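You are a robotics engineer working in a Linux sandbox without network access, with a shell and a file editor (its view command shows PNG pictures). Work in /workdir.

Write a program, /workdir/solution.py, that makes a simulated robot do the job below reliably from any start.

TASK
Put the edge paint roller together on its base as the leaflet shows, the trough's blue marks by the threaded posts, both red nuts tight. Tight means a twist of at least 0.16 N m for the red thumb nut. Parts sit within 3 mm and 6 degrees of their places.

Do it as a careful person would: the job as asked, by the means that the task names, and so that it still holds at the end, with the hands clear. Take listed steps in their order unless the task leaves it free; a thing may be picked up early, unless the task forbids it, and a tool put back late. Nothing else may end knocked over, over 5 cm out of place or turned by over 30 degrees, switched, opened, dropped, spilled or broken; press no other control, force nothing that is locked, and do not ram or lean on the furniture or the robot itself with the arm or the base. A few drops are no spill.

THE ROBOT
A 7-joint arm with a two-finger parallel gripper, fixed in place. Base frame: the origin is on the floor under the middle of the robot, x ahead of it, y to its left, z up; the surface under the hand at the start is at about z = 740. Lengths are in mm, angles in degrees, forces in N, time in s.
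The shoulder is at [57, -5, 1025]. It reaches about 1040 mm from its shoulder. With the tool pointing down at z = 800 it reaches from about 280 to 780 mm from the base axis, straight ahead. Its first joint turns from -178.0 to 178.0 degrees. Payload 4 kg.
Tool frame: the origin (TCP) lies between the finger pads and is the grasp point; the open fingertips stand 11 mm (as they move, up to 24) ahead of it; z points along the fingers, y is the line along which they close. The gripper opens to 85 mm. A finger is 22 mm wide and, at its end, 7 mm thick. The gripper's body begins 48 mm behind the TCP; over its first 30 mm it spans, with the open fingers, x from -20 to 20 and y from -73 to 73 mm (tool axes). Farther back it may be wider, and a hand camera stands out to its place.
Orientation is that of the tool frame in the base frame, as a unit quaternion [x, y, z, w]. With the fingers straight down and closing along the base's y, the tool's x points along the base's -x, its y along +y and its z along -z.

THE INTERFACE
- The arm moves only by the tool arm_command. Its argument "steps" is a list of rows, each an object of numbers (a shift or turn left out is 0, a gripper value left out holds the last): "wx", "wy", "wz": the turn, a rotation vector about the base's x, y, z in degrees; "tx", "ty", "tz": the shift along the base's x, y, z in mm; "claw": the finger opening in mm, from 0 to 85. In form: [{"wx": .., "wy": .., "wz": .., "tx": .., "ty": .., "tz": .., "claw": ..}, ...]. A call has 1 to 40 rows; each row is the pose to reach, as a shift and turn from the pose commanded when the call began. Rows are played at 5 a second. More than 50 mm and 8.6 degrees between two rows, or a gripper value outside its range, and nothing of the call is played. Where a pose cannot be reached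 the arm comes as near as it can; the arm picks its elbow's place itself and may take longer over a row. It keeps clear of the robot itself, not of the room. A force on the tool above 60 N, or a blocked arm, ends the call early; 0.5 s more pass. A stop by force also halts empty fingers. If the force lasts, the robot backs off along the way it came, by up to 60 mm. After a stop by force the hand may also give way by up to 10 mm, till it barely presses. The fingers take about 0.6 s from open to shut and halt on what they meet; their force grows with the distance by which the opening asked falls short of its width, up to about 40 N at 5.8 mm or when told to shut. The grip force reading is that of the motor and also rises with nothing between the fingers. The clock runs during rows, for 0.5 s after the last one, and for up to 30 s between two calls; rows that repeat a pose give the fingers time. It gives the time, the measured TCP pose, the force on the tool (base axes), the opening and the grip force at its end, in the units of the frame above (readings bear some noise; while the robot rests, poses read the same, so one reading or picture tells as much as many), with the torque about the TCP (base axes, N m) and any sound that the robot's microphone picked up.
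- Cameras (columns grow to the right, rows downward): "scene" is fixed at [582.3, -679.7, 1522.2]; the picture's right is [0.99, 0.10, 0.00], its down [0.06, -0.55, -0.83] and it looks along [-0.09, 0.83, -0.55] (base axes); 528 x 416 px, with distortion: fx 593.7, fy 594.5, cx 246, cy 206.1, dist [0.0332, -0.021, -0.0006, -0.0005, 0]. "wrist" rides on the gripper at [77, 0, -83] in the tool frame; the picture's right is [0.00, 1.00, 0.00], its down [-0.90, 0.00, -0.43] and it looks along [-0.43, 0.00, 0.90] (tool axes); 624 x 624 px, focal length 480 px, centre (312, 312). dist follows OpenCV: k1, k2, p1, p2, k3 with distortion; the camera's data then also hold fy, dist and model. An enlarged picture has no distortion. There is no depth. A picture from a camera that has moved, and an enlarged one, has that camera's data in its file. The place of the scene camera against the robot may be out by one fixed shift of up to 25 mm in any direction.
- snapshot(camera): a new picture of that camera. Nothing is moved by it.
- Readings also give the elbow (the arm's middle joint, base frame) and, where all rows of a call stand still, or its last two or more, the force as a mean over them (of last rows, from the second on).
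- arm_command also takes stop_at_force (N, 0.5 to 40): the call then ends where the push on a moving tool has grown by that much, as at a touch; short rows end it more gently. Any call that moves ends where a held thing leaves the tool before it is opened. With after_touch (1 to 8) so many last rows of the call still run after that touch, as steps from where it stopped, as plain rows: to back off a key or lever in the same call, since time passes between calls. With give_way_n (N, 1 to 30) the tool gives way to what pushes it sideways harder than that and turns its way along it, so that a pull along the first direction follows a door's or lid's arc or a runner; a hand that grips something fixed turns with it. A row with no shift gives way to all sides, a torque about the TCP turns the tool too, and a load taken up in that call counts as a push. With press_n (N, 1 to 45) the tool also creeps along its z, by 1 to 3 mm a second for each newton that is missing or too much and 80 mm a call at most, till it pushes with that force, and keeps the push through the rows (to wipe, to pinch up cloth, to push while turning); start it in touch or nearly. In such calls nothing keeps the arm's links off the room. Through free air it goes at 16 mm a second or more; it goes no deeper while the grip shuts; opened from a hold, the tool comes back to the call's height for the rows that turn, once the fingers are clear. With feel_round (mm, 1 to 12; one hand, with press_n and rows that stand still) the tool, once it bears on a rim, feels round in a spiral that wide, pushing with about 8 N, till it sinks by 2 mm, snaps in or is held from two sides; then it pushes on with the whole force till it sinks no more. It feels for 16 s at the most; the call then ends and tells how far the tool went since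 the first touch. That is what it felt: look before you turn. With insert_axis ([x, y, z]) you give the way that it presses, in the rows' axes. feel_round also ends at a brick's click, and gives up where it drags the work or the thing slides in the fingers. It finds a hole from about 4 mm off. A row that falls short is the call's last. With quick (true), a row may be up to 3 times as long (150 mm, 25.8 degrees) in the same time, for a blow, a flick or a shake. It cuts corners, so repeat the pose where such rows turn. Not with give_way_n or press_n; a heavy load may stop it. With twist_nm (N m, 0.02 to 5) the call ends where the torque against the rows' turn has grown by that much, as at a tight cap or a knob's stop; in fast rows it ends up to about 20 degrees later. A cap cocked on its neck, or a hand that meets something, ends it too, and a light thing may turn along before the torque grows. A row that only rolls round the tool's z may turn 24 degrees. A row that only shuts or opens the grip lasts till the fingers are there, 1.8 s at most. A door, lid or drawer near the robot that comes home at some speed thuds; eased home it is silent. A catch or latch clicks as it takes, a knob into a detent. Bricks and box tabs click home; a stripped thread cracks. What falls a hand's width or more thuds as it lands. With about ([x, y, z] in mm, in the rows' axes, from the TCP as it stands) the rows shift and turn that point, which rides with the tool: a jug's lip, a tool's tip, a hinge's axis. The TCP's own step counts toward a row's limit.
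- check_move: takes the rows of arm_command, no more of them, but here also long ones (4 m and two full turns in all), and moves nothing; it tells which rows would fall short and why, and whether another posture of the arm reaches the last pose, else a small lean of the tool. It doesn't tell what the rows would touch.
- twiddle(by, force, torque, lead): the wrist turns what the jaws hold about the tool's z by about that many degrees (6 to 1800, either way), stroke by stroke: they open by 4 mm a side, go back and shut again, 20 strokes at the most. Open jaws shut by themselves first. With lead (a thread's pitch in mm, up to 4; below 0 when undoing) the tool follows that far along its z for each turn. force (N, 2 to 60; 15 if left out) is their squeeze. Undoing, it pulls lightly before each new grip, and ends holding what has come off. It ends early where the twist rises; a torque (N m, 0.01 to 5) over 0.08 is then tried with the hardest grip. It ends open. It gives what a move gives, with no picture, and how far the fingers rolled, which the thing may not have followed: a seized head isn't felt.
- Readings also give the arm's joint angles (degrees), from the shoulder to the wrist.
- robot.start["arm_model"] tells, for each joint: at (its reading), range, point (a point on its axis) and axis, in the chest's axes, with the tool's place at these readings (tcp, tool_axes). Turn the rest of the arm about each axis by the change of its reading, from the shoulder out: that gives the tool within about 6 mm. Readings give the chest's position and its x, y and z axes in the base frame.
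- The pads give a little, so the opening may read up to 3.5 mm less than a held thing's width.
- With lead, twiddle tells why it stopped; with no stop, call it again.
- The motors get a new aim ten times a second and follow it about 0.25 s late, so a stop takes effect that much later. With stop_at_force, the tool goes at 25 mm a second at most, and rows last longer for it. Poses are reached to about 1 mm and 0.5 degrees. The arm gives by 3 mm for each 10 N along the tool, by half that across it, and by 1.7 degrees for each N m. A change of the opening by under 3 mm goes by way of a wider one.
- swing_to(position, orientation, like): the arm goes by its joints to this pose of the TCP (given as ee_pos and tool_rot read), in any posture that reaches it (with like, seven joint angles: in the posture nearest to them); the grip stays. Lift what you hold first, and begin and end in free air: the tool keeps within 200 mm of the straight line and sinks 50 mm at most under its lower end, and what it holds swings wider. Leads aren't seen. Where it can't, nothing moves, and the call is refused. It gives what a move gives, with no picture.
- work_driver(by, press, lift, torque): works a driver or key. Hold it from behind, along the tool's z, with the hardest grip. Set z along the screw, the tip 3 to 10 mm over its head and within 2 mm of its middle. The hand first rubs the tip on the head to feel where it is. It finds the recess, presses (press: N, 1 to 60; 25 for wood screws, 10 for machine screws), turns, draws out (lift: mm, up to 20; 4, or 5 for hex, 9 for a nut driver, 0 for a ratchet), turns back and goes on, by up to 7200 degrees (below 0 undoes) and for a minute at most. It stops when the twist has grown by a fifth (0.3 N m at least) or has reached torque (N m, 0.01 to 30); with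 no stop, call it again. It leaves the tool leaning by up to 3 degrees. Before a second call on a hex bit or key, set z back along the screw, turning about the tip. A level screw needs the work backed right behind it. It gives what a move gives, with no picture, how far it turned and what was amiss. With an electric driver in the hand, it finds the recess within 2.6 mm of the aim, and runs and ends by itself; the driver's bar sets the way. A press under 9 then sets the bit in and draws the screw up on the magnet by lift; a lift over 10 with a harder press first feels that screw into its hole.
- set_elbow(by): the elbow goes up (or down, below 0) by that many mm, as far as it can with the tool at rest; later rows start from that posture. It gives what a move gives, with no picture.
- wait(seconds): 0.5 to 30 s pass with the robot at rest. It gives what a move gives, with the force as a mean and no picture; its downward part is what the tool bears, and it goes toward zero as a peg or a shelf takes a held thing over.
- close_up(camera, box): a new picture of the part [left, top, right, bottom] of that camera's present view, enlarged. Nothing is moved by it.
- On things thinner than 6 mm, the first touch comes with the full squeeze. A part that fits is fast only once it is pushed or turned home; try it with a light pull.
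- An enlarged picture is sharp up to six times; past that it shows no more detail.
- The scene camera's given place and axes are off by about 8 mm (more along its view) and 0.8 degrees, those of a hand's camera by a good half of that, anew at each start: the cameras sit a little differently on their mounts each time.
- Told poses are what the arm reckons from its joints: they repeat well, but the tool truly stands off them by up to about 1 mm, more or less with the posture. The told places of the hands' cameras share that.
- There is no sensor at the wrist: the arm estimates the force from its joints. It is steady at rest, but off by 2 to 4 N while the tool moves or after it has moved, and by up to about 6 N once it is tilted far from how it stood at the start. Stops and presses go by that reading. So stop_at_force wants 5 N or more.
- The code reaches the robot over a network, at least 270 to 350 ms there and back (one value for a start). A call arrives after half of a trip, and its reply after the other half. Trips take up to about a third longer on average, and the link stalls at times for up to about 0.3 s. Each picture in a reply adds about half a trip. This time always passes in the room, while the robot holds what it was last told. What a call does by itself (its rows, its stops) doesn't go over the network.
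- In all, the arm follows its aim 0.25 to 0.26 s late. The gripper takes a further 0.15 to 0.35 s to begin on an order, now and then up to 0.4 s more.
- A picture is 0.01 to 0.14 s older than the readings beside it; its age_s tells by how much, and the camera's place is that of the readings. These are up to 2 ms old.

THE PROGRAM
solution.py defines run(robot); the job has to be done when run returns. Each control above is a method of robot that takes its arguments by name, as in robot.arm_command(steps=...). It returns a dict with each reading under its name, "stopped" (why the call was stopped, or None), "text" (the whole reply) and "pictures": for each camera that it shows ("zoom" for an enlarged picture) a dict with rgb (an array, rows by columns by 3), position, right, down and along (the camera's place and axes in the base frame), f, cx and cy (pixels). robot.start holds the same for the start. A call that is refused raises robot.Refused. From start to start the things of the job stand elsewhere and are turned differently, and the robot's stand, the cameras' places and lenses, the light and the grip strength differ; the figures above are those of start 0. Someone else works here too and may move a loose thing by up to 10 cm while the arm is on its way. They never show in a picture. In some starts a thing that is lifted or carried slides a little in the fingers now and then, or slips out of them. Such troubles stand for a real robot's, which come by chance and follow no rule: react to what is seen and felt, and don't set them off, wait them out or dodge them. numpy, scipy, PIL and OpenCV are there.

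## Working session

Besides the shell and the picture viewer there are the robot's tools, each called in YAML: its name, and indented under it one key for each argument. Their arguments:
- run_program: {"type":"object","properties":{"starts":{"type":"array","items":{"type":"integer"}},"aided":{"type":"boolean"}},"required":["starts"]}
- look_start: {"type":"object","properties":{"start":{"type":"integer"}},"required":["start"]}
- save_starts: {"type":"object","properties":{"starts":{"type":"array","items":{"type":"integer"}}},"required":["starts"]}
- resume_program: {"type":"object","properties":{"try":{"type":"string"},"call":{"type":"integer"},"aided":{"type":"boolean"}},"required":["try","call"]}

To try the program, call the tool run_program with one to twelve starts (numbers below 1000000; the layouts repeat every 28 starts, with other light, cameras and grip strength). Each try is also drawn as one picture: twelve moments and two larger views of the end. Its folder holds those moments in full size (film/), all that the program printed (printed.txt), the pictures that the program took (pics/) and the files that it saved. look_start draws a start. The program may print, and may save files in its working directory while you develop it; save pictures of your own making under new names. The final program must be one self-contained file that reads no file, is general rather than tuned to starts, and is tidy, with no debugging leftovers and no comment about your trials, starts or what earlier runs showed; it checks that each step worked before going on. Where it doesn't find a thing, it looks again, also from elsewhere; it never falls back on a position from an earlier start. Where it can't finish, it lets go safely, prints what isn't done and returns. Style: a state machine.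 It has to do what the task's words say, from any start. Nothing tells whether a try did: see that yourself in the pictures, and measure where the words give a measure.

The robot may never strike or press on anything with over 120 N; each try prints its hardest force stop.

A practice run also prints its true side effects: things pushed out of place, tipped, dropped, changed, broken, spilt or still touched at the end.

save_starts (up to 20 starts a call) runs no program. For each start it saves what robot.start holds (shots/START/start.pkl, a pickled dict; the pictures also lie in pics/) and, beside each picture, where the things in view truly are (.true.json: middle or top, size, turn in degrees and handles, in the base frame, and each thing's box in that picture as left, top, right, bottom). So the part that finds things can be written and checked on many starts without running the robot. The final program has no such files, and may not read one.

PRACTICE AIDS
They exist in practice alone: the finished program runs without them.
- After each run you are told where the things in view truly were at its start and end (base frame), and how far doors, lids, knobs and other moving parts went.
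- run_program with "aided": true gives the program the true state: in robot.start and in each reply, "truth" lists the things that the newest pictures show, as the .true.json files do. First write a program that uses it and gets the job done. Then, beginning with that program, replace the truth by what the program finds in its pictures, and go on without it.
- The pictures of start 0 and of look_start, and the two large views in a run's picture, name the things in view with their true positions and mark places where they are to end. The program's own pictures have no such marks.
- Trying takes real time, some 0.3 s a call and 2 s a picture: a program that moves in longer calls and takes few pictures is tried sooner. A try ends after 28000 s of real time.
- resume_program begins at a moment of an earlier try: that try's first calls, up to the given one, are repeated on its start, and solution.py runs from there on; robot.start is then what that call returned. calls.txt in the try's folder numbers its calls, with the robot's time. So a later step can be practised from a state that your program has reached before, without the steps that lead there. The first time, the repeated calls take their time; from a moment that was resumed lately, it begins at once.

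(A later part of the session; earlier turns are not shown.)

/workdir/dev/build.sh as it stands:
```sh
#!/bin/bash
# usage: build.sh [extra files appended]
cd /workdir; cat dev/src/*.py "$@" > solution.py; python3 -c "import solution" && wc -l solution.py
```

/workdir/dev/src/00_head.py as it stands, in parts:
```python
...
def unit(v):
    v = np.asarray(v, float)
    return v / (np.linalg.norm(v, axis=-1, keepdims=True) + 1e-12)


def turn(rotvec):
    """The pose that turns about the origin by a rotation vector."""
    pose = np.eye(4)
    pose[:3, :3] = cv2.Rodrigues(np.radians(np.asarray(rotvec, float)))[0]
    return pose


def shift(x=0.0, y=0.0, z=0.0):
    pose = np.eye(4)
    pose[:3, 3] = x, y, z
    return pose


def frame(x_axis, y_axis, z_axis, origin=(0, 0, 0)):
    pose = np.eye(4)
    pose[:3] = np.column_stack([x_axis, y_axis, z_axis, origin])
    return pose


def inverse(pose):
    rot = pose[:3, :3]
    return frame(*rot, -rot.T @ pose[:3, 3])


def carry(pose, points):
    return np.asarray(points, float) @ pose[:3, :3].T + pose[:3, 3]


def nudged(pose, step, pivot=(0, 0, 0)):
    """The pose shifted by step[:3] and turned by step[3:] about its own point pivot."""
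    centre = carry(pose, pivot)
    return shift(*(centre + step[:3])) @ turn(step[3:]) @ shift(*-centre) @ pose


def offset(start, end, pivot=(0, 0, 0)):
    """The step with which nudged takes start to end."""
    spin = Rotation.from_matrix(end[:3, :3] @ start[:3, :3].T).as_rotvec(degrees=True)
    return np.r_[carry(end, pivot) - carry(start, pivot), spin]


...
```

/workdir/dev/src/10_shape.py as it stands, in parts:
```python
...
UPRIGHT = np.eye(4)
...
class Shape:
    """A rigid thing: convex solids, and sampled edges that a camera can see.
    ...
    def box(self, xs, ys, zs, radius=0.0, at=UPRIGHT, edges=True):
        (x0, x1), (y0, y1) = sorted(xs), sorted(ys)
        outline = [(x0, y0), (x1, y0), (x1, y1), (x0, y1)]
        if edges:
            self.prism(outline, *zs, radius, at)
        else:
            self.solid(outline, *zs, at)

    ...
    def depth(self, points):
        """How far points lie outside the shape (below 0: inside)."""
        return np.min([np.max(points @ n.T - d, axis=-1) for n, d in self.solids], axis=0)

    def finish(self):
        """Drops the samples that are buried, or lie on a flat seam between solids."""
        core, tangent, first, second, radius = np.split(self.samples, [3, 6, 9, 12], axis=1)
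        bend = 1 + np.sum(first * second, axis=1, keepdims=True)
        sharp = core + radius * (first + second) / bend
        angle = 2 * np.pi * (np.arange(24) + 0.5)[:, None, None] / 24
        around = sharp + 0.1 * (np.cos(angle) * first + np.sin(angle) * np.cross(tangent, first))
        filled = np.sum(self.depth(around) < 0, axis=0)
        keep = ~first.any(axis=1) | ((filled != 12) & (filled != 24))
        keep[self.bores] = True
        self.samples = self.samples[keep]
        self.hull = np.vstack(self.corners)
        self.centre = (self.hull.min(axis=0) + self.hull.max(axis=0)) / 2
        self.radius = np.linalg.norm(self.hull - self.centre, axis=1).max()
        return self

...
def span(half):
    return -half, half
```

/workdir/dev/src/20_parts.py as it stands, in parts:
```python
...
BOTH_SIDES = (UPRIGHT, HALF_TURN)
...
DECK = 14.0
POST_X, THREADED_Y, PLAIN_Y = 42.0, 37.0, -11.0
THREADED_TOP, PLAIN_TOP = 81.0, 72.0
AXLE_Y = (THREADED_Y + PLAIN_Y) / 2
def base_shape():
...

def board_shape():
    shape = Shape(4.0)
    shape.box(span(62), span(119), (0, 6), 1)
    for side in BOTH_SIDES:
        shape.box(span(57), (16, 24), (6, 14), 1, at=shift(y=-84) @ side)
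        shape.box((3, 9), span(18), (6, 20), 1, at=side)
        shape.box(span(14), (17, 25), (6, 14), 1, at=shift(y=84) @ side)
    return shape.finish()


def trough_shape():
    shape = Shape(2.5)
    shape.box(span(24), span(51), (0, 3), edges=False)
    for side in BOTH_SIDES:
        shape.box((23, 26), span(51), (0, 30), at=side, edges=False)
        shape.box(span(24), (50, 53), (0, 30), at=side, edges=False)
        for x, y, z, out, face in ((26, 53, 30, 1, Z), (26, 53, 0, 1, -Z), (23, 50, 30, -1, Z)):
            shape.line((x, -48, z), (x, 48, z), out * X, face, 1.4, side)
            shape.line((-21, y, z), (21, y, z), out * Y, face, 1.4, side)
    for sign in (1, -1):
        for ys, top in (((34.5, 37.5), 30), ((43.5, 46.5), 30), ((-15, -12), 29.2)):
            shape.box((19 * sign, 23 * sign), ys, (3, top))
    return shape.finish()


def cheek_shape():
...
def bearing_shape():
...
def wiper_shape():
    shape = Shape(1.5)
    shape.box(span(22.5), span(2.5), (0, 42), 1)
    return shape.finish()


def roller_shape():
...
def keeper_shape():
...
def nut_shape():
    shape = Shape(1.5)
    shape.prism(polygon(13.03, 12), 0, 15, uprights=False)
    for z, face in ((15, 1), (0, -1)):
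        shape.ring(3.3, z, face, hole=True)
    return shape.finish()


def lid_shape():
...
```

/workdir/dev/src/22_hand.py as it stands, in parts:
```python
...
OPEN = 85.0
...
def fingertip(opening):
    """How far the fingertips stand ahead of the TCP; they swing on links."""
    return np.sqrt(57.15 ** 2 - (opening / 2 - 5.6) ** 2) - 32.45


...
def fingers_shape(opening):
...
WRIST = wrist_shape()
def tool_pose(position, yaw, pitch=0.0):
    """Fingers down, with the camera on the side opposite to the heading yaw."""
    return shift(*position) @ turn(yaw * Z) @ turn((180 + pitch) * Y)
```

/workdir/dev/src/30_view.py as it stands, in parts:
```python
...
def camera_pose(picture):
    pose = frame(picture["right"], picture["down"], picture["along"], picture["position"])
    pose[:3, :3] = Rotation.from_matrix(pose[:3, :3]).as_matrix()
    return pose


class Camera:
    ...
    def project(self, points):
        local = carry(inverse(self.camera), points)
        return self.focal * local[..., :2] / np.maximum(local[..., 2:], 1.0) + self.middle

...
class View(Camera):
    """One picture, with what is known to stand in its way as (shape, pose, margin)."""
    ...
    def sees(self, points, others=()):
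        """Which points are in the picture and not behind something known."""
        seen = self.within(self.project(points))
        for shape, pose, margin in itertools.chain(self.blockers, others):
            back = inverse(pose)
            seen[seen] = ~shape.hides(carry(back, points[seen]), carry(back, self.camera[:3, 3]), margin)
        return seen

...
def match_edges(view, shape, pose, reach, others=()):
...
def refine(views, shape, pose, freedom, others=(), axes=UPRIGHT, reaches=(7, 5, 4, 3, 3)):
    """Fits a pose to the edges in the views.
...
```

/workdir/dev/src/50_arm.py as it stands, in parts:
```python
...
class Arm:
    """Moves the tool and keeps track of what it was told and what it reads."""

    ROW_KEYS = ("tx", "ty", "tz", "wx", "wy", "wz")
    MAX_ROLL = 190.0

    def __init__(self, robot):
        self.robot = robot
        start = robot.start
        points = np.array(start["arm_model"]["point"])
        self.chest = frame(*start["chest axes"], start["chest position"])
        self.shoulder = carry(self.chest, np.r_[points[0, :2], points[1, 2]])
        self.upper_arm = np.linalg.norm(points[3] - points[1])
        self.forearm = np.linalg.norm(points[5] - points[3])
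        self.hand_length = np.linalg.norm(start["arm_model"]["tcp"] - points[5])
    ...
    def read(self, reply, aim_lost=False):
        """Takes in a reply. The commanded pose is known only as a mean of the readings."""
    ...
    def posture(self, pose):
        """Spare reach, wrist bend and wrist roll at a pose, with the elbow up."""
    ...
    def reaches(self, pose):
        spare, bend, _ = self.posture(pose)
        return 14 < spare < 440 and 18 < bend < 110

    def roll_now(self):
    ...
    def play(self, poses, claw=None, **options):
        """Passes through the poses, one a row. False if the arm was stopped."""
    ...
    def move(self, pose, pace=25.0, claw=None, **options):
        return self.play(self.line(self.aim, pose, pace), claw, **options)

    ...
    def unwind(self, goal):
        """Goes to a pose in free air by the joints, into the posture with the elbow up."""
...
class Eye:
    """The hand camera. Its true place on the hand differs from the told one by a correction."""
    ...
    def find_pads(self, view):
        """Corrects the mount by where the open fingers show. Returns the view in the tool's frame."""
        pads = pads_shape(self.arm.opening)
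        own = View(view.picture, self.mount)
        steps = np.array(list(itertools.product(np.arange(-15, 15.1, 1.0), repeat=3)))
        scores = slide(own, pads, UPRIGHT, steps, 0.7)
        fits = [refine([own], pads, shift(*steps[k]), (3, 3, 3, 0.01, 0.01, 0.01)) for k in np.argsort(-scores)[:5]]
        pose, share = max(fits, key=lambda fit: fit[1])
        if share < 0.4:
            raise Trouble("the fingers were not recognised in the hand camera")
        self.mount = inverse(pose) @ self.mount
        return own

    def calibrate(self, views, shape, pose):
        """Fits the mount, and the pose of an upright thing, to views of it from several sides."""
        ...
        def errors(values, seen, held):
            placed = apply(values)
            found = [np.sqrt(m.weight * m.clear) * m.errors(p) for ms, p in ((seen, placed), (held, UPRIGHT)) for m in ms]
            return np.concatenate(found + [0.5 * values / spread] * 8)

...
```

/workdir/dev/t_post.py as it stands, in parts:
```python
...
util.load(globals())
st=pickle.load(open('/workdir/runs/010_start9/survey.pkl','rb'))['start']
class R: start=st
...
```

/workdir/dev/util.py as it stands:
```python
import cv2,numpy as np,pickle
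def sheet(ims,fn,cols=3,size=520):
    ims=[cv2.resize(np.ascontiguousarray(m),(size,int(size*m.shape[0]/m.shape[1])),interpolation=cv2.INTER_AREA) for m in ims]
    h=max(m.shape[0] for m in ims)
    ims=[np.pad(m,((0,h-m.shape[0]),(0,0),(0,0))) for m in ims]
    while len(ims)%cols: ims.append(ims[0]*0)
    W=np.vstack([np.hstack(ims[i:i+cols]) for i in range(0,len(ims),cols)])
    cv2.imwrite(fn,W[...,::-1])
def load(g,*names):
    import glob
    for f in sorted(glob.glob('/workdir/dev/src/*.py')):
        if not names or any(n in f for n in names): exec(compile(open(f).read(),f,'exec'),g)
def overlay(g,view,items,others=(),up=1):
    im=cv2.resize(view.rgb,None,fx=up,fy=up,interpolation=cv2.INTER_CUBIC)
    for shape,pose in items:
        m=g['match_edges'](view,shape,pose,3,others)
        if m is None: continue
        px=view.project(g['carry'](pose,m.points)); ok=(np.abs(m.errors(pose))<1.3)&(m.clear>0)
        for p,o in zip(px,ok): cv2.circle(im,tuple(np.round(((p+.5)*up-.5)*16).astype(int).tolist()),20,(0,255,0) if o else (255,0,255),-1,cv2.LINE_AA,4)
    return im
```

View /workdir/dev/o.png

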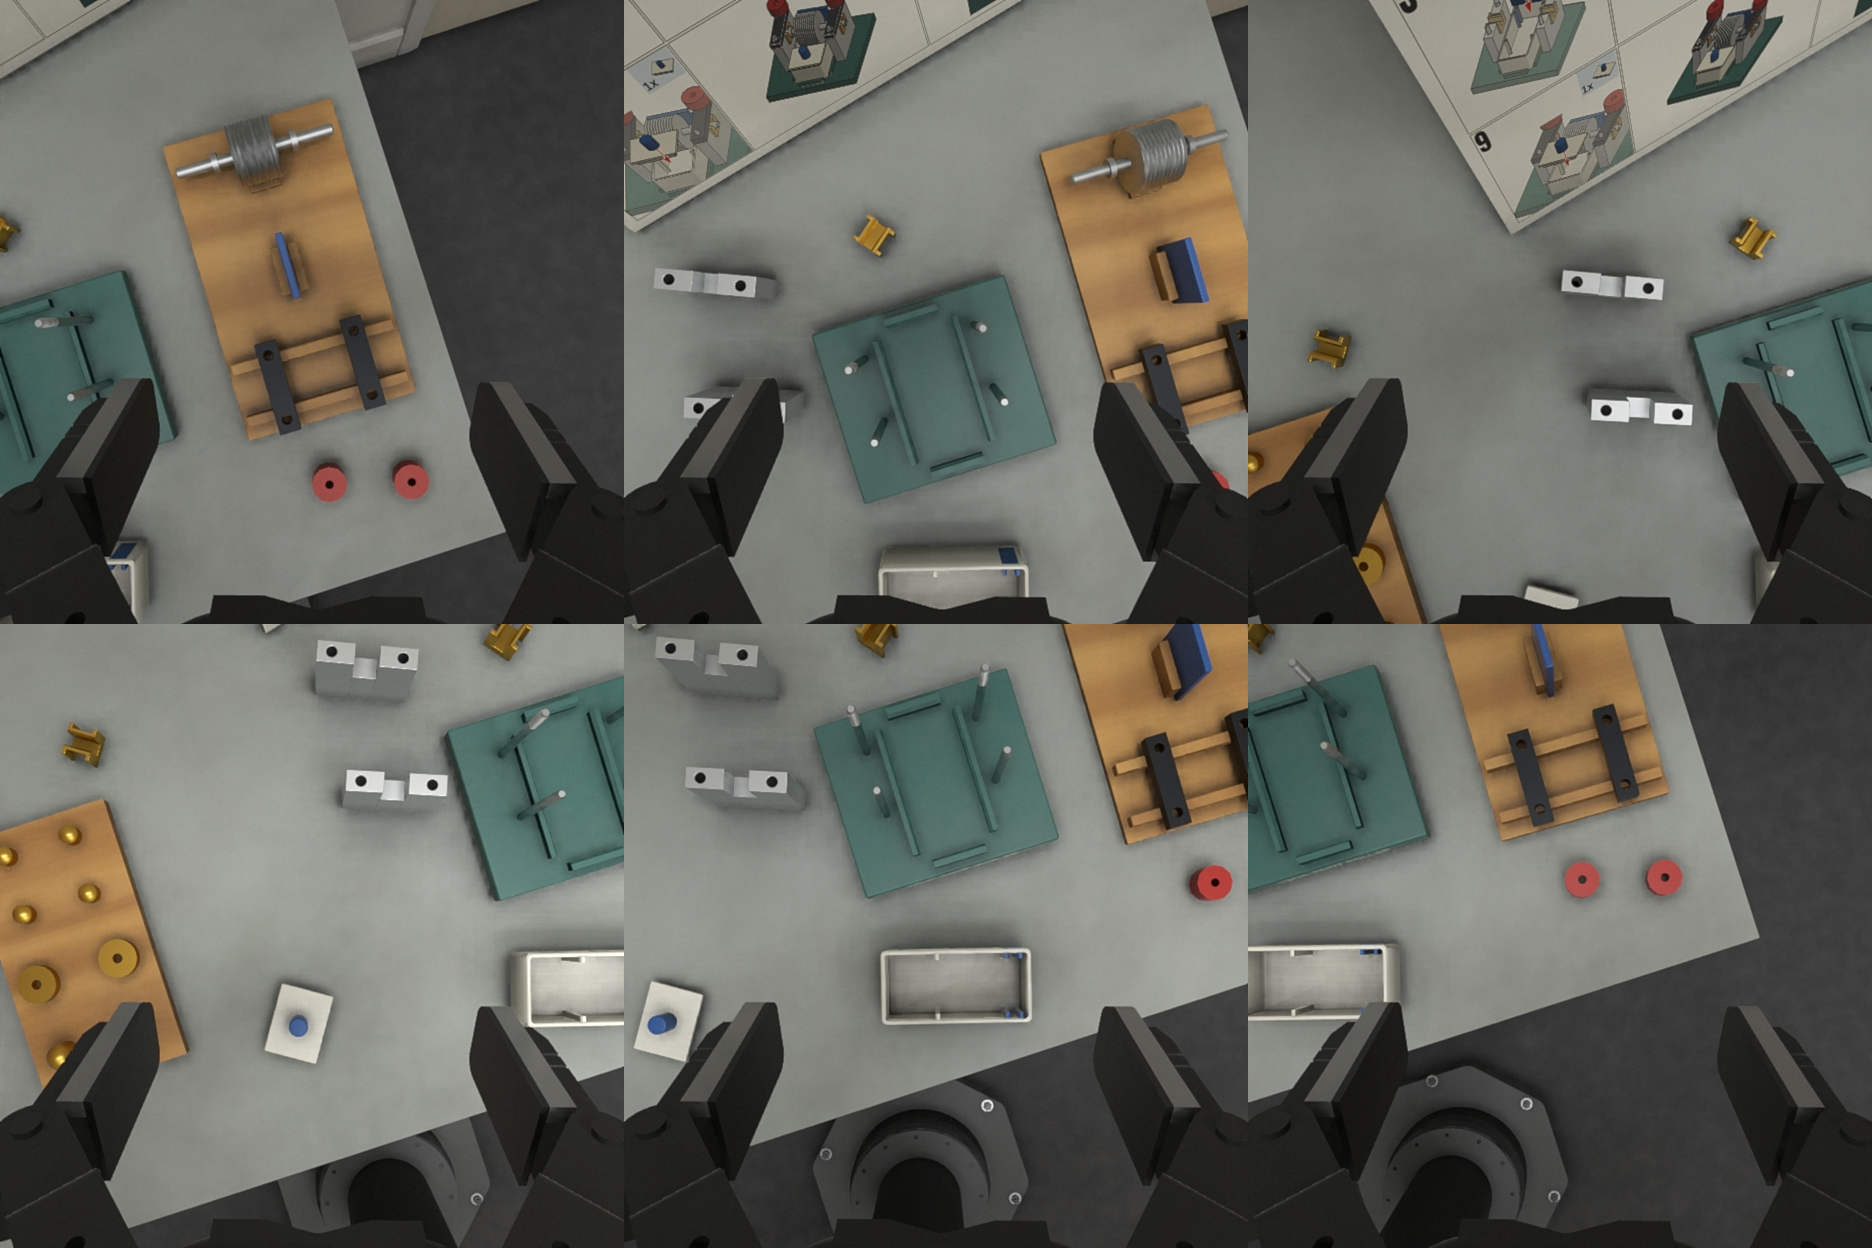

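```bash
cd /workdir && sed -i 's|steps = np.array(list(itertools.product(np.arange(-15, 15.1, 1.0), repeat=3)))|sideways, ahead = np.arange(-15, 15.1, 0.75), np.arange(-32, 32.1, 1.0)\n        steps = np.array(list(itertools.product(sideways, sideways, ahead))) @ self.mount[:3, :3].T|' dev/src/50_arm.py && cat > dev/data.py <<'E'
import sys,pickle,json,glob,time,os; sys.path.insert(0,'/workdir/dev')
import util
util.load(globals())
np.set_printoptions(precision=2,suppress=True,linewidth=200)
def mk(eye,pt,w=85):
    tool=camera_pose(pt[0])@inverse(eye.told)
    return View(pt[0],tool@eye.mount,[(fingers_shape(w),tool,0.5)],tool)
def setup(d):
    rec=pickle.load(open(f'/workdir/runs/{d}/survey.pkl','rb'))
    class R: start=rec['start']
    arm=Arm(R); eye=Eye(R,arm); eye.told=rec['told']; eye.mount=eye.told.copy(); arm.opening=rec['w']
    fn=f'/workdir/runs/{d}/cal.pkl'
    if not os.path.exists(fn):
        eye.find_pads(mk(eye,rec['pads']))
        t=rec['truth'][0]; base=shift(*t['centre'][:2],740)@turn(t['yaw']*Z)
        p=eye.calibrate([mk(eye,p) for p in rec['cal']],base_shape(),base)
        pickle.dump((eye.mount,p),open(fn,'wb'))
    eye.mount,base=pickle.load(open(fn,'rb'))
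    return rec,arm,eye,base
def tpose(t): return shift(*t['centre'][:2],t['foot_top_z'][0])@turn(t['yaw']*Z)
ALL=[os.path.basename(os.path.dirname(f)) for f in sorted(glob.glob('/workdir/runs/*/survey.pkl'))]
E
cat > dev/t_board.py <<'E'
from data import *
import data
def bs(p):
    shape = Shape(4.0)
    shape.box(span(p[0]), span(p[1]), (0, p[2]), 0.5)
    for side in BOTH_SIDES:
        shape.box(span(p[3]), (p[4],p[5]), (p[2], p[6]), 0.3, at=shift(y=-84) @ side)
        shape.box((p[7], p[8]), span(p[9]), (p[2], p[10]), 0.3, at=side)
        shape.box(span(p[11]), (p[12], p[13]), (p[2], p[14]), 0.3, at=shift(y=84) @ side)
    return shape.finish()
p=np.array([62,115,6,57,14,20,14,3,9,18,20,10,17,23,12.])
sets=[]
for d in ['011_start14','011_start21','010_start9']:
    rec,arm,eye,base=setup(d); T=rec['truth']
    pose=shift(*T[9]['centre'][:2],base[2,3])@turn(T[8]['yaw']*Z)
    vs=[mk(eye,q) for q in rec['sur']+[rec['pads']]]; vs=[v for v in vs if v.sees(pose[None,:3,3]).all()]
    sets.append([vs,pose])
def score(p,s):
    S=bs(p); tot=0;n=0
    for vs,pose in sets:
        for v in vs:
            m=match_edges(v,S,pose,5)
            if m: tot+=np.sum(m.clear*np.exp(-(m.errors(pose)/s)**2)); n+=len(m.clear)
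    return tot/n
for step,s in ((2,3),(1,2),(1,1.5),(.5,1),(.25,1)):
    for st in sets: st[1]=refine(st[0],bs(p),st[1],(2,2,.01,.01,.01,1))[0]
    for i in range(len(p)):
        c=[p+np.eye(len(p))[i]*step*k for k in (0,-1,1,-2,2)]
        c=[q for q in c if q[5]>q[4]+1 and q[8]>q[7]+1 and q[13]>q[12]+1 and q[14]>q[2]+1]
        p=max(c,key=lambda q:score(q,s))
    print(p,score(p,s))
ims=[]
for vs,pose in sets[:2]:
    for v in (vs[0],vs[1],vs[-1]):
        im=util.overlay(vars(data),v,[(bs(p),pose)],up=2); c=np.clip(2*v.project(pose[:3,3]),400,848).astype(int)
        ims.append(im[c[1]-400:c[1]+400,c[0]-400:c[0]+400])
util.sheet(ims,'/workdir/dev/o.png',3,600)
E
cd dev && time python3 t_board.py
```

```text
[ 66. 115.   6.  61.  12.  20.  14.   3.   9.  18.  20.   6.  17.  23.   8.] 0.558922833987139
[ 66. 115.   6.  62.  12.  20.  14.   3.  10.  18.  20.   4.  16.  22.   8.] 0.5654689446297749
[ 66. 115.   6.  62.  12.  20.  14.   3.  10.  18.  20.   3.  16.  22.   8.] 0.5319660638610973
[ 66.  115.    6.   62.   12.   20.   13.5   3.5  10.   18.   20.    3.5  16.   22.5   7.5] 0.4726199693218274
[ 66.   115.     5.75  61.5   12.25  20.    13.5    3.25   9.75  18.    19.5    3.5   16.    22.25   7.5 ] 0.4825711623959767
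real	0m23.061s
user	0m24.483s
sys	0m0.544s
```

View /workdir/dev/o.png

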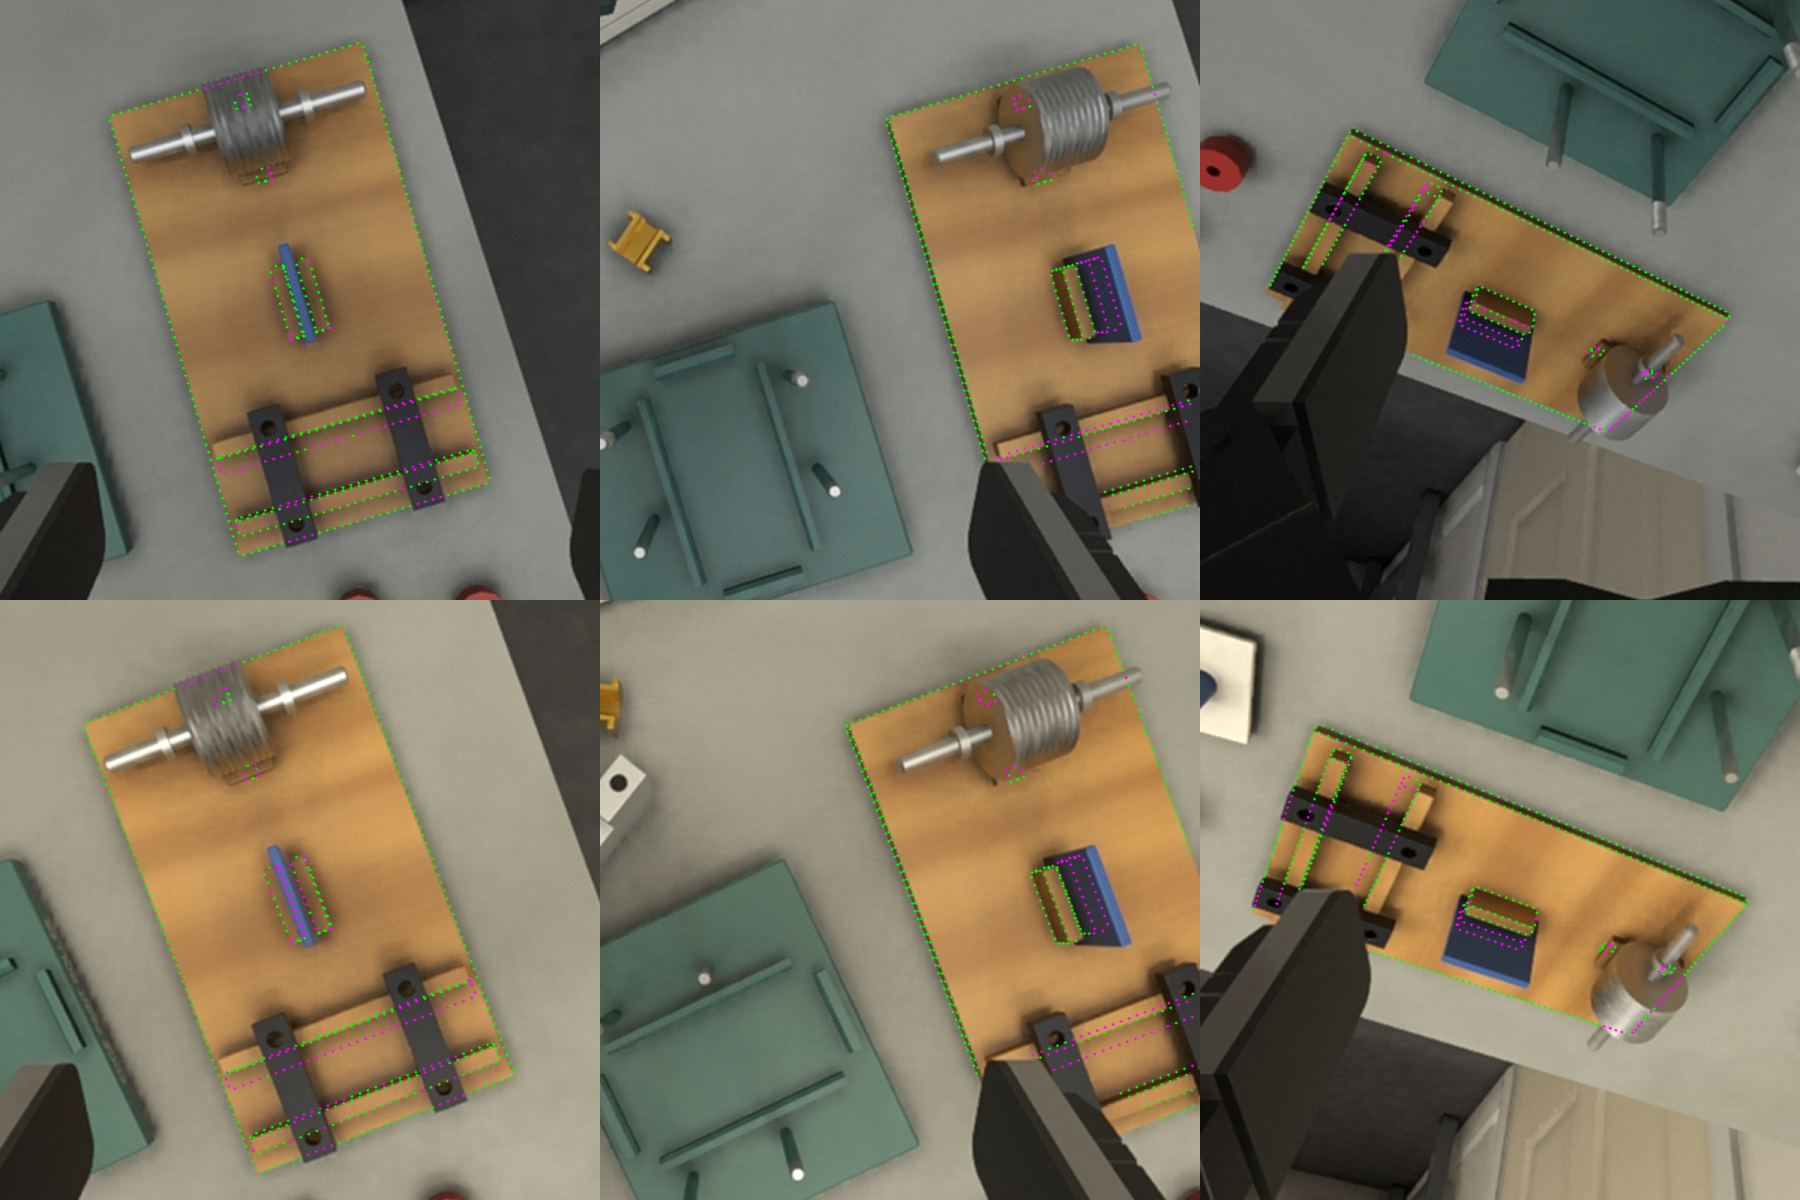

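```bash
cd /workdir && python3 - <<'E'
import re
f='dev/src/20_parts.py'; s=open(f).read()
a=s.index("def board_shape"); b=s.index("def trough_shape")
s=s[:a]+'''def board_shape():
    shape = Shape(4.0)
    shape.box(span(66), span(115), (0, 6), 0.5)
    for side in BOTH_SIDES:
        shape.box(span(62), (16, 24), (6, 14), 0.3, at=shift(y=-80) @ side)
        shape.box((3.2, 9.8), span(18), (6, 20), 0.3, at=side)
        shape.box(span(10), (17, 23), (6, 12), at=shift(y=85) @ side, edges=False)
    return shape.finish()


'''+s[b:]
open(f,'w').write(s)
f='dev/src/10_shape.py'; s=open(f).read()
s=s.replace('''        self.hull = np.vstack(self.corners)
''','''        self.hull = np.vstack(self.corners)
        self.skin = np.vstack([self.hull, sharp[keep][::2]])
''')
open(f,'w').write(s)
E
python3 - <<'E'
import json,glob
import numpy as np
names={}
for s in range(28):
    th=json.load(open(sorted(glob.glob(f'/workdir/shots/{s}/pics/*scene*.true.json'))[0]))['things']
    for t in th[13:]:
        names.setdefault(t['name'],[]).append((s,t['centre'],t['size'],t.get('yaw'),t.get('tilt')))
for n,v in names.items(): print(n,len(v),v[0])
print(names['leaflet'][:8])
E
```

```text
Traceback (most recent call last):
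  File "<stdin>", line 7, in <module>
KeyError: 'size'
```

```bash
cd /workdir && python3 - <<'E'
import json,glob
import numpy as np
names={}
for s in range(28):
    th=json.load(open(sorted(glob.glob(f'/workdir/shots/{s}/pics/*scene*.true.json'))[0]))['things']
    for t in th[13:]:
        names.setdefault(t['name'],[]).append((s,t.get('centre'),t.get('size'),t.get('yaw'),t.get('foot_top_z')))
for n,v in names.items(): print(n,len(v),v[0])
for v in names['leaflet'][:8]: print(v)
E
```

```text
brass cap nut 17 (1, [252.0, 361.0, 760.0], [18.0, 18.0, 20.0], -45.0, [750.0, 770.0])
brass handle collar 10 (1, [293.0, 398.0, 753.0], [28.0, 28.0, 7.0], -45.0, [750.0, 757.0])
brass corner stud 2 (1, [325.0, 439.0, 753.0], [14.0, 14.0, 17.0], -45.0, [744.0, 761.0])
roller parts board 15 (2, [609.0, 143.0, 750.0], [132.0, 230.0, 20.0], -43.0, [740.0, 760.0])
closing tab 1 (20, [295.0, 719.0, 947.0], None, None, None)Traceback (most recent call last):
  File "<stdin>", line 9, in <module>
KeyError: 'leaflet'
```

```bash
cd /workdir && cat > dev/src/24_kinds.py <<'E'
# ------------------------------------------- the parts, their grips and seats

@dataclass(eq=False)
class Grip:
    """A tool pose in a part's frame. With a pivot the part is round and can spin in the fingers."""
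    pose: np.ndarray
    width: float
    cost: float
    pivot: bool


def grips(axis, width, centre, past, cost=0.0, pivot=False, step=15):
    """Grips that close along an axis, from all round it, with the fingertips a little past a centre."""
    found = []
    for lean, sign in itertools.product(range(-180, 180, step), (1, -1)):
        approach = carry(turn(lean * axis), X if axis[2] else -Z)
        tcp = centre + (past - fingertip(width)) * approach
        found.append(Grip(frame(np.cross(sign * axis, approach), sign * axis, approach, tcp), width, cost, pivot))
    return found


def turns(axis, count, height=0.0):
    return [shift(z=height) @ turn(360 * k / count * axis) @ shift(z=-height) for k in range(count)]


def combined(first, second):
    return [a @ b for a in first for b in second]


@dataclass(eq=False)
class Kind:
    """A sort of thing. It looks and fits the same after each of its symmetries."""
    name: str
    shape: Shape
    symmetries: list
    grips: list = field(default_factory=list)


@dataclass(eq=False)
class Thing:
    kind: Kind
    pose: np.ndarray

    @property
    def middle(self):
        return carry(self.pose, self.kind.shape.centre)

    @property
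    def hull(self):
        return carry(self.pose, self.kind.shape.hull)


def level_axes(*angles):
    return [carry(turn(angle * Z), X) for angle in angles]


BASE = Kind("base", base_shape(), [UPRIGHT])
BOARD = Kind("parts board", board_shape(), [UPRIGHT])
TROUGH = Kind("trough", trough_shape(), [UPRIGHT], grips(X, 52, (0, 10, 23), 8))
CHEEK = Kind("cheek", cheek_shape(), turns(Z, 2),
             grips(Y, 68, (0, 0, 36), 9) + sum((grips(X, 14, (0, y, 39), 7, 3.0) for y in span(20)), []))
BEARING = Kind("bearing", bearing_shape(), turns(Z, 2), grips(X, 21, (0, 0, 9), 6))
WIPER = Kind("wiper", wiper_shape(), combined(turns(Z, 2), turns(X, 2, 21)), grips(Y, 5, (0, 0, 36), 7))
ROLLER = Kind("roller", roller_shape(), combined(turns(Z, 2), turns(X, 24, 22)), grips(X, 30, (0, 0, 22), -6))
KEEPER = Kind("keeper", keeper_shape(), combined(turns(Z, 2), turns(X, 2, 3.95)),
              grips(Y, 68, (0, 0, 3.95), 2.5) + grips(X, 16, (0, 0, 3.95), 2.5, 2.0))
NUT = Kind("nut", nut_shape(), combined(turns(Z, 12), turns(X, 2, 7.5)),
           sum((grips(axis, 25.2, (0, 0, 7.5), 4) for axis in level_axes(15, 45, 75, 105, 135, 165)), []))
LID = Kind("lid", lid_shape(), turns(Z, 2),
           sum((grips(axis, 14, (0, 0, 17), 6, 2 * abs(axis[1]), True) for axis in level_axes(0, 30, -30, 60, -60)), []))


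@dataclass(eq=False)
class Seat:
    """A part's place on the base, the height above it where it meets its guides, and what guides it."""
    name: str
    kind: Kind
    pose: np.ndarray
    entry: float
    hosts: list = field(default_factory=list)
    outward: float = 0.0


def assembly_order():
    def pair(kind, y, z, entry, hosts=(), outward=0.0):
        return [Seat(f"{side} {kind.name}", kind, shift(x, y, z), entry, list(hosts[k:k + 1]), np.sign(x) * outward)
                for k, (side, x) in enumerate((("left", -POST_X), ("right", POST_X)))]

    trough = Seat("trough", TROUGH, shift(z=DECK), 6)
    cheeks = pair(CHEEK, AXLE_Y, DECK, THREADED_TOP - DECK, outward=0.5)
    bearings = pair(BEARING, AXLE_Y, 44, 16, cheeks, outward=0.5)
    wiper = Seat("wiper", WIPER, shift(0, 40.5, 17), 27, [trough])
    roller = Seat("roller", ROLLER, shift(0, AXLE_Y, 31), 14, bearings)
    lid = Seat("lid", LID, shift(0, -32.5, 38), 6, [trough])
    return [trough, *cheeks, *bearings, wiper, roller, *pair(KEEPER, AXLE_Y, 60, THREADED_TOP - 60),
            *pair(NUT, THREADED_Y, 68, THREADED_TOP - 68), lid]


SEATS = assembly_order()


E
cat > dev/src/55_plan.py <<'E'
# ------------------------------------------------------------ choosing grips

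def gap_between(shape, pose, things):
    """The least distance from a shape at a pose to the things, counted up to 20 mm."""
    least = 20.0
    for thing in things:
        other = thing.kind.shape
        if np.linalg.norm(carry(pose, shape.centre) - thing.middle) < shape.radius + other.radius + least:
            into = inverse(pose) @ thing.pose
            least = min(least, shape.depth(carry(into, other.skin)).min())
            if least < 20:
                least = min(least, other.depth(carry(inverse(into), shape.skin)).min())
    return least


@dataclass
class Plan:
    """How a part is taken, and the pose in which it is to be left."""
    grip: Grip
    opening: float
    goal: np.ndarray
    cost: float


class Planner:
    """Weighs the grips on a part by room for the hand and by the arm's posture."""

    RELEASE = 6.0

    def __init__(self, arm, table):
        self.arm, self.table = arm, table

    def posture_cost(self, tool):
        if tool[2, 2] > -0.45 or not (self.arm.reaches(tool) and self.arm.reaches(shift(z=45) @ tool)):
            return np.inf
        spare, _, roll = self.arm.posture(tool)
        away = unit((tool[:3, 3] - self.arm.shoulder) * (1, 1, 0))
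        lean = np.degrees(np.arccos(min(1.0, -tool[2, 2])))
        return (lean / 8 + max(0.0, 45 - spare) / 10 + max(0.0, abs(roll) - 165) / 20
                + 2 * max(0.0, tool[:3, 0] @ away) + 12 * max(0.0, -tool[:3, 2] @ away))

    def room_cost(self, tool, width, opening, things):
        """The cost of the hand standing at a pose, while its fingers go between an opening and a width."""
        fingers = fingers_shape(round(opening))
        floor = carry(tool, fingers_shape(round(width)).hull)[:, 2].min() - self.table
        body = min(carry(tool, WRIST.hull)[:, 2].min() - self.table, gap_between(WRIST, tool, things))
        if floor < 0.9 or body < 4:
            return np.inf
        gap = min(gap_between(fingers, tool, things), gap_between(fingers_shape(round(width)), tool, things))
        return np.inf if gap < 0.4 else 3 / gap + 12 / body

    def best(self, thing, goals, things):
        """The best plan to take a thing to one of the goal poses, or None."""
        things = [t for t in things if t is not thing]
        options = []
        for grip in thing.kind.grips:
            taking = grip.cost + self.posture_cost(thing.pose @ grip.pose)
            if taking < np.inf:
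                options += [(taking + 2 * self.posture_cost(goal @ grip.pose), grip, goal) for goal in goals]
        best = Plan(None, OPEN, None, np.inf)
        for cost, grip, goal in sorted(options, key=lambda option: option[0]):
            if cost + 1.5 >= best.cost:
                break
            cost += self.room_cost(goal @ grip.pose, grip.width, grip.width + self.RELEASE, things)
            for spare, penalty in ((16, 0.0), (10, 0.5), (6, 2.0)):
                if cost + penalty < best.cost:
                    total = cost + penalty + self.room_cost(thing.pose @ grip.pose, grip.width, grip.width + spare, things)
                    if total < best.cost:
                        best = Plan(grip, grip.width + spare, goal, total)
        return best if best.grip else None


E
cat > dev/t_plan.py <<'E'
from data import *
K=[BASE,TROUGH,CHEEK,BEARING,KEEPER,CHEEK,BEARING,KEEPER,ROLLER,WIPER,LID,NUT,NUT]
for s in range(28):
    st=pickle.load(open(f'/workdir/shots/{s}/start.pkl','rb'))
    class R: start=st
    arm=Arm(R); pl=Planner(arm,740)
    T=json.load(open(sorted(glob.glob(f'/workdir/shots/{s}/pics/*scene*.true.json'))[0]))['things']
    th=[Thing(k,tpose(t)) for k,t in zip(K,T)]; th.append(Thing(BOARD,shift(*T[9]['centre'][:2],740)@turn(T[8]['yaw']*Z)))
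    loose=th[1:13]; o=[]; t0=time.time()
    for seat in SEATS:
        t=[x for x in loose if x.kind is seat.kind][0]; loose.remove(t)
        p=pl.best(t,[th[0].pose@seat.pose@y for y in t.kind.symmetries],th)
        if p is None: o.append(seat.kind.name[:2]+':NONE')
        else:
            a=t.pose@p.grip.pose; b=p.goal@p.grip.pose
            l=[round(np.degrees(np.arccos(min(1,-x[2,2])))) for x in (a,b)]
            o.append('%s:%d+%d%s c%.0f'%(seat.kind.name[:2],p.grip.width,p.opening-p.grip.width+.1,' L%d/%d'%tuple(l) if max(l) else '',p.cost))
        t.pose=th[0].pose@seat.pose
    print(s,'|'.join(o),'%.1fs'%(time.time()-t0))
E
cd dev; python3 t_plan.py
```

```text
0 tr:NONE|ch:68+16 L15/15 c8|ch:68+16 c4|be:21+16 c3|be:21+16 c2|wi:5+16 c3|ro:30+16 L15/0 c4|ke:68+16 c3|ke:68+16 c3|nu:25+16 c2|nu:25+16 c2|li:14+16 c2 1.3s
1 tr:NONE|ch:68+16 c2|ch:68+16 c2|be:21+16 c2|be:21+16 L15/15 c12|wi:5+16 c3|ro:30+16 L15/0 c4|ke:68+16 c3|ke:68+16 c3|nu:25+16 c2|nu:25+16 c2|li:14+16 c2 1.3s
2 tr:NONE|ch:68+16 c2|ch:68+16 c2|be:21+16 c4|be:21+16 c3|wi:5+16 c3|ro:30+16 c3|ke:68+16 c3|ke:68+16 c3|nu:25+16 c2|nu:25+16 c2|li:14+16 c3 1.1s
3 tr:NONE|ch:68+16 c2|ch:68+16 c3|be:21+16 c3|be:21+16 c4|wi:5+16 c3|ro:30+16 L15/0 c5|ke:68+16 c4|ke:68+16 c3|nu:25+16 c2|nu:25+16 c2|li:14+16 c3 1.1s
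4 tr:NONE|ch:68+16 c2|ch:68+16 L15/15 c10|be:21+16 c3|be:21+16 L15/15 c10|wi:5+16 c5|ro:30+16 L15/0 c5|ke:68+16 c3|ke:68+16 c3|nu:25+16 c2|nu:25+16 c2|li:14+16 c2 1.3s
5 tr:NONE|ch:68+16 c4|ch:68+16 c2|be:21+16 c3|be:21+16 c2|wi:5+16 c4|ro:30+16 L15/0 c5|ke:68+16 c3|ke:68+16 c3|nu:25+16 c2|nu:25+16 c2|li:14+16 c2 1.3s
6 tr:NONE|ch:68+16 c2|ch:68+16 c2|be:21+16 c2|be:21+16 c3|wi:5+16 L15/15 c12|ro:30+16 L30/0 c6|ke:68+16 c3|ke:68+16 c4|nu:25+16 c3|nu:25+16 L15/15 c8|li:14+16 c2 0.9s
7 tr:NONE|ch:68+16 c2|ch:68+16 c2|be:NONE|be:21+16 c3|wi:5+16 c3|ro:30+16 c3|ke:68+16 c3|ke:68+16 c3|nu:25+16 c2|nu:25+16 c2|li:14+16 c3 1.3s
8 tr:NONE|ch:68+16 c2|ch:68+16 c2|be:21+16 c3|be:21+16 c4|wi:5+16 c3|ro:30+16 L15/0 c4|ke:68+16 c3|ke:68+16 c3|nu:25+16 c2|nu:25+16 c2|li:14+16 c2 1.3s
9 tr:NONE|ch:68+16 c3|ch:68+16 c2|be:21+16 c3|be:21+16 c4|wi:5+16 c3|ro:30+16 c4|ke:68+16 c3|ke:68+16 c3|nu:25+16 c2|nu:25+16 c2|li:14+16 c3 1.1s
10 tr:NONE|ch:68+16 c2|ch:68+16 c2|be:21+16 c3|be:21+16 c4|wi:5+16 c3|ro:30+16 L15/0 c4|ke:68+16 c3|ke:68+16 c3|nu:25+16 c2|nu:25+16 c2|li:14+16 c3 1.3s
11 tr:NONE|ch:68+16 c2|ch:68+16 c2|be:21+16 L15/15 c9|be:21+16 L15/15 c16|wi:5+16 c3|ro:30+16 L15/0 c4|ke:68+16 c3|ke:68+16 c3|nu:25+16 c2|nu:25+16 c2|li:14+16 c2 1.2s
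12 tr:NONE|ch:68+16 c2|ch:68+16 c2|be:21+16 c4|be:21+16 L15/15 c10|wi:NONE|ro:30+16 L15/0 c5|ke:68+16 c3|ke:68+16 c4|nu:25+16 L15/15 c8|nu:25+16 L15/15 c8|li:14+16 c3 0.8s
13 tr:NONE|ch:68+16 c3|ch:68+16 L15/15 c9|be:21+16 c3|be:21+16 c3|wi:5+16 c4|ro:30+16 L15/0 c4|ke:68+16 c5|ke:68+16 c5|nu:25+16 c2|nu:25+16 c2|li:14+16 c2 1.1s
14 tr:NONE|ch:68+16 c2|ch:68+16 c2|be:21+16 L15/15 c9|be:21+16 c5|wi:5+16 c5|ro:30+16 L15/0 c5|ke:68+16 c3|ke:68+16 c3|nu:25+16 c2|nu:25+16 c2|li:14+16 c2 1.3s
15 tr:NONE|ch:68+16 c2|ch:68+16 c2|be:21+16 c3|be:NONE|wi:5+16 L15/15 c12|ro:30+16 L30/0 c6|ke:68+16 c3|ke:68+16 c3|nu:25+16 c2|nu:25+16 c2|li:14+16 L15/15 c10 1.5s
16 tr:NONE|ch:68+16 c2|ch:68+16 c2|be:21+16 c4|be:21+16 c2|wi:5+16 c4|ro:30+16 L15/0 c4|ke:68+16 c3|ke:68+16 c3|nu:25+16 c2|nu:25+16 c2|li:14+16 c2 1.2s
17 tr:NONE|ch:68+16 c2|ch:68+16 c2|be:21+16 c5|be:21+16 c3|wi:5+16 c3|ro:30+16 c2|ke:68+16 c3|ke:68+16 c3|nu:25+16 c2|nu:25+16 c2|li:14+16 c3 1.2s
18 tr:NONE|ch:68+16 c2|ch:68+16 c2|be:21+16 c2|be:21+16 L15/15 c10|wi:5+16 c3|ro:30+16 L15/0 c4|ke:68+16 c3|ke:68+16 c3|nu:25+16 c2|nu:25+16 c2|li:14+16 c2 1.3s
19 tr:NONE|ch:68+16 c2|ch:68+16 c2|be:21+16 c4|be:21+16 c3|wi:5+16 c3|ro:30+16 c3|ke:68+16 c3|ke:68+16 c3|nu:25+16 c2|nu:25+16 c2|li:14+16 c3 1.3s
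20 tr:NONE|ch:68+16 L15/15 c12|ch:68+16 c2|be:21+16 L15/15 c9|be:21+16 c2|wi:5+16 L15/15 c12|ro:30+16 L30/0 c6|ke:68+16 c3|ke:68+16 c3|nu:25+16 c2|nu:25+16 c2|li:14+16 c2 1.1s
21 tr:NONE|ch:68+16 L15/15 c8|ch:68+16 c2|be:21+16 c3|be:21+16 L15/15 c14|wi:5+16 L15/15 c12|ro:30+16 L30/0 c6|ke:68+16 c3|ke:68+16 c3|nu:25+16 c2|nu:25+16 c2|li:14+16 c2 1.3s
22 tr:NONE|ch:68+16 c3|ch:68+16 c2|be:21+16 c4|be:21+16 c5|wi:5+16 c3|ro:30+16 L15/0 c4|ke:68+16 c3|ke:68+16 c3|nu:25+16 c2|nu:25+16 c2|li:14+16 c2 1.2s
23 tr:NONE|ch:68+16 c2|ch:68+16 c2|be:21+16 c5|be:21+16 c2|wi:5+16 L15/15 c12|ro:30+16 L30/0 c6|ke:68+16 c3|ke:68+16 c4|nu:25+16 c2|nu:25+16 c2|li:14+16 c2 1.2s
24 tr:NONE|ch:68+16 c2|ch:68+16 c4|be:21+16 c3|be:21+16 c2|wi:5+16 c3|ro:30+16 L15/0 c4|ke:68+16 c3|ke:68+16 c3|nu:25+16 c2|nu:25+16 c2|li:14+16 c2 1.3s
25 tr:NONE|ch:68+16 c2|ch:68+16 c2|be:21+16 c3|be:21+16 c2|wi:5+16 c3|ro:30+16 L15/0 c4|ke:68+16 c3|ke:68+16 c3|nu:25+16 c2|nu:25+16 c2|li:14+16 c2 1.1s
26 tr:NONE|ch:68+16 c2|ch:68+16 c2|be:21+16 c4|be:21+16 c3|wi:5+16 c3|ro:30+16 L15/0 c4|ke:68+16 c4|ke:68+16 c3|nu:25+16 c2|nu:25+16 c2|li:14+16 c3 1.3s
27 tr:NONE|ch:68+16 c3|ch:68+16 L15/15 c11|be:21+16 c2|be:21+16 c2|wi:5+16 c5|ro:30+16 L15/0 c4|ke:68+16 c5|ke:68+16 c5|nu:25+16 c2|nu:25+16 c2|li:14+16 c2 1.1s
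```

```bash
cd /workdir && python3 - <<'E'
f='dev/src/50_arm.py'; s=open(f).read()
s=s.replace('''        return 14 < spare < 440 and 18 < bend < 110
''','''        return self.MIN_SPARE <= spare < 440 and 18 < bend < 113

    def eased(self, pose, spare, axis=None):
        """The pose, leaned toward the shoulder as little as it takes to leave some reach to spare."""
        natural = unit(np.cross(pose[:3, 3] - self.shoulder, Z))
        axis = natural if axis is None else axis * np.sign(axis @ natural)
        for angle in np.arange(0, 50, 0.5):
            leaned = nudged(pose, np.r_[0, 0, 0, angle * axis])
            if self.posture(leaned)[0] >= spare:
                break
        return leaned
''')
s=s.replace('''    MAX_ROLL = 190.0
''','''    MAX_ROLL = 190.0
    MIN_SPARE = 8.0
''')
open(f,'w').write(s)
f='dev/src/24_kinds.py'; s=open(f).read()
s=s.replace("(0, 10, 23), 8","(0, 12, 23), 6")
s=s.replace("pivot=False, step=15)","pivot=False)").replace("range(-180, 180, step)","np.arange(-180, 180, 7.5)")
s=s.replace("turns(X, 24, 22)","turns(X, 48, 22)")
open(f,'w').write(s)
E
cat > dev/x_reach.py <<'E'
def run(robot):
    np.set_printoptions(precision=1,suppress=True,linewidth=200)
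    arm=Arm(robot)
    def P(r,z,yaw): return tool_pose(arm.shoulder*(1,1,0)+carry(turn(5*Z),(r,0,z)),yaw)
    arm.unwind(P(600,950,95))
    for r in (700,710,714,717,719,721,723):
        p=P(r,850,95); arm.move(p); arm.play([p]*2); e=offset(p,arm.pose); f=arm.force
        q=shift(z=-20)@p; arm.move(q,pace=2,stop_at_force=6)
        print(r,np.array(arm.posture(p)),arm.joints[[2,3,5]],e,f,arm.force,arm.stopped)
    arm.move(P(600,950,95))
E
dev/build.sh dev/x_reach.py
```

```text
1026 solution.py
```

run_program:
  starts: [12]
  aided: true

```text
start 12: the program ran to its end; ended at 51 s after 23 calls; force stops 0; side effects: none; picture: runs/012_start12/film.png
truly, at the start (base frame, mm): roller base middle [586.0, 413.0, 780.0], turned -49.0 degrees; white paint trough middle [376.0, 353.0, 755.0], turned -171.0 degrees; roller cheek middle [471.0, 511.0, 763.0], turned -99.0 degrees; brass bearing middle [382.0, 558.0, 748.0], turned -23.0 degrees; black bearing keeper middle [605.0, 211.0, 758.0], turned -39.0 degrees; roller cheek middle [458.0, 399.0, 763.0], turned -125.0 degrees; brass bearing middle [442.0, 629.0, 748.0], turned 142.0 degrees; black bearing keeper middle [655.0, 171.0, 758.0], turned -39.0 degrees; grooved roller middle [733.0, 320.0, 768.0], turned -39.0 degrees; blue wiper middle [680.0, 254.0, 767.0], turned 51.0 degrees; trough lid middle [510.0, 278.0, 752.0], turned -21.0 degrees; red thumb nut middle [525.0, 187.0, 747.0], turned -129.0 degrees; red thumb nut middle [577.0, 126.0, 747.0], turned -104.0 degrees; brass cap nut middle [252.0, 573.0, 760.0], turned -45.0 degrees; brass cap nut middle [212.0, 612.0, 760.0], turned -45.0 degrees; brass handle collar middle [292.0, 610.0, 753.0], turned -45.0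 degrees
truly, at the end (base frame, mm): roller base middle [586.0, 413.0, 780.0], turned -49.0 degrees; white paint trough middle [376.0, 353.0, 755.0], turned -171.0 degrees; roller cheek middle [471.0, 511.0, 763.0], turned -99.0 degrees; brass bearing middle [382.0, 558.0, 748.0], turned -23.0 degrees; black bearing keeper middle [605.0, 211.0, 758.0], turned -39.0 degrees; roller cheek middle [458.0, 399.0, 763.0], turned -125.0 degrees; brass bearing middle [442.0, 629.0, 748.0], turned 142.0 degrees; black bearing keeper middle [655.0, 171.0, 758.0], turned -39.0 degrees; grooved roller middle [733.0, 320.0, 768.0], turned -39.0 degrees; blue wiper middle [680.0, 254.0, 767.0], turned 51.0 degrees; trough lid middle [510.0, 278.0, 752.0], turned -21.0 degrees; red thumb nut middle [525.0, 187.0, 747.0], turned -129.0 degrees; red thumb nut middle [577.0, 126.0, 747.0], turned -104.0 degrees; roller parts board middle [680.0, 254.0, 750.0], turned -39.0 degrees
700 [ 22.3  84.5 -90. ] [18.5 31.7 82.1] [-0.5  0.4  0.   0.2 -0.2 -0.2] [1.8 0.6 0.5] [0.7 2.1 0.4] None
710 [ 12.5  88.5 -90. ] [18.5 24.3 86.2] [ 0.2  0.2 -0.5 -0.   0.2  0.3] [1.  3.  1.5] [0.8 0.6 2.4] None
714 [  8.5  90.6 -90. ] [18.4 21.1 87.9] [-0.6  0.  -0.6 -0.  -0.  -0.1] [-0.4  4.   0.7] [0.  0.9 1.8] None
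717 [  5.6  92.4 -90. ] [18.2 18.3 89.4] [ 0.5 -0.5 -0.2 -0.  -0.  -0.2] [ 1.3  2.6 -0.5] [-0.5  2.2  2. ] None
719 [  3.6  94.  -90. ] [18.1 15.5 91. ] [ 0.6  0.3  0.1 -0.  -0.   0.4] [-1.1  1.   2.2] [0.  0.5 0.9] None
721 [  1.7  96.1 -90. ] [18.  13.4 92.1] [-0.3  0.3 -0.1 -0.1  0.1 -0.1] [0.8 2.  1.4] [-0.9  0.9 -1.4] None
723 [ -0.3 100.6 -90. ] [19.5 10.3 93.9] [-0.5 -0.2 -0.2 -0.2 -0.  -0.1] [0.8 0.6 0. ] [-1.4  1.2  2.2] None
```

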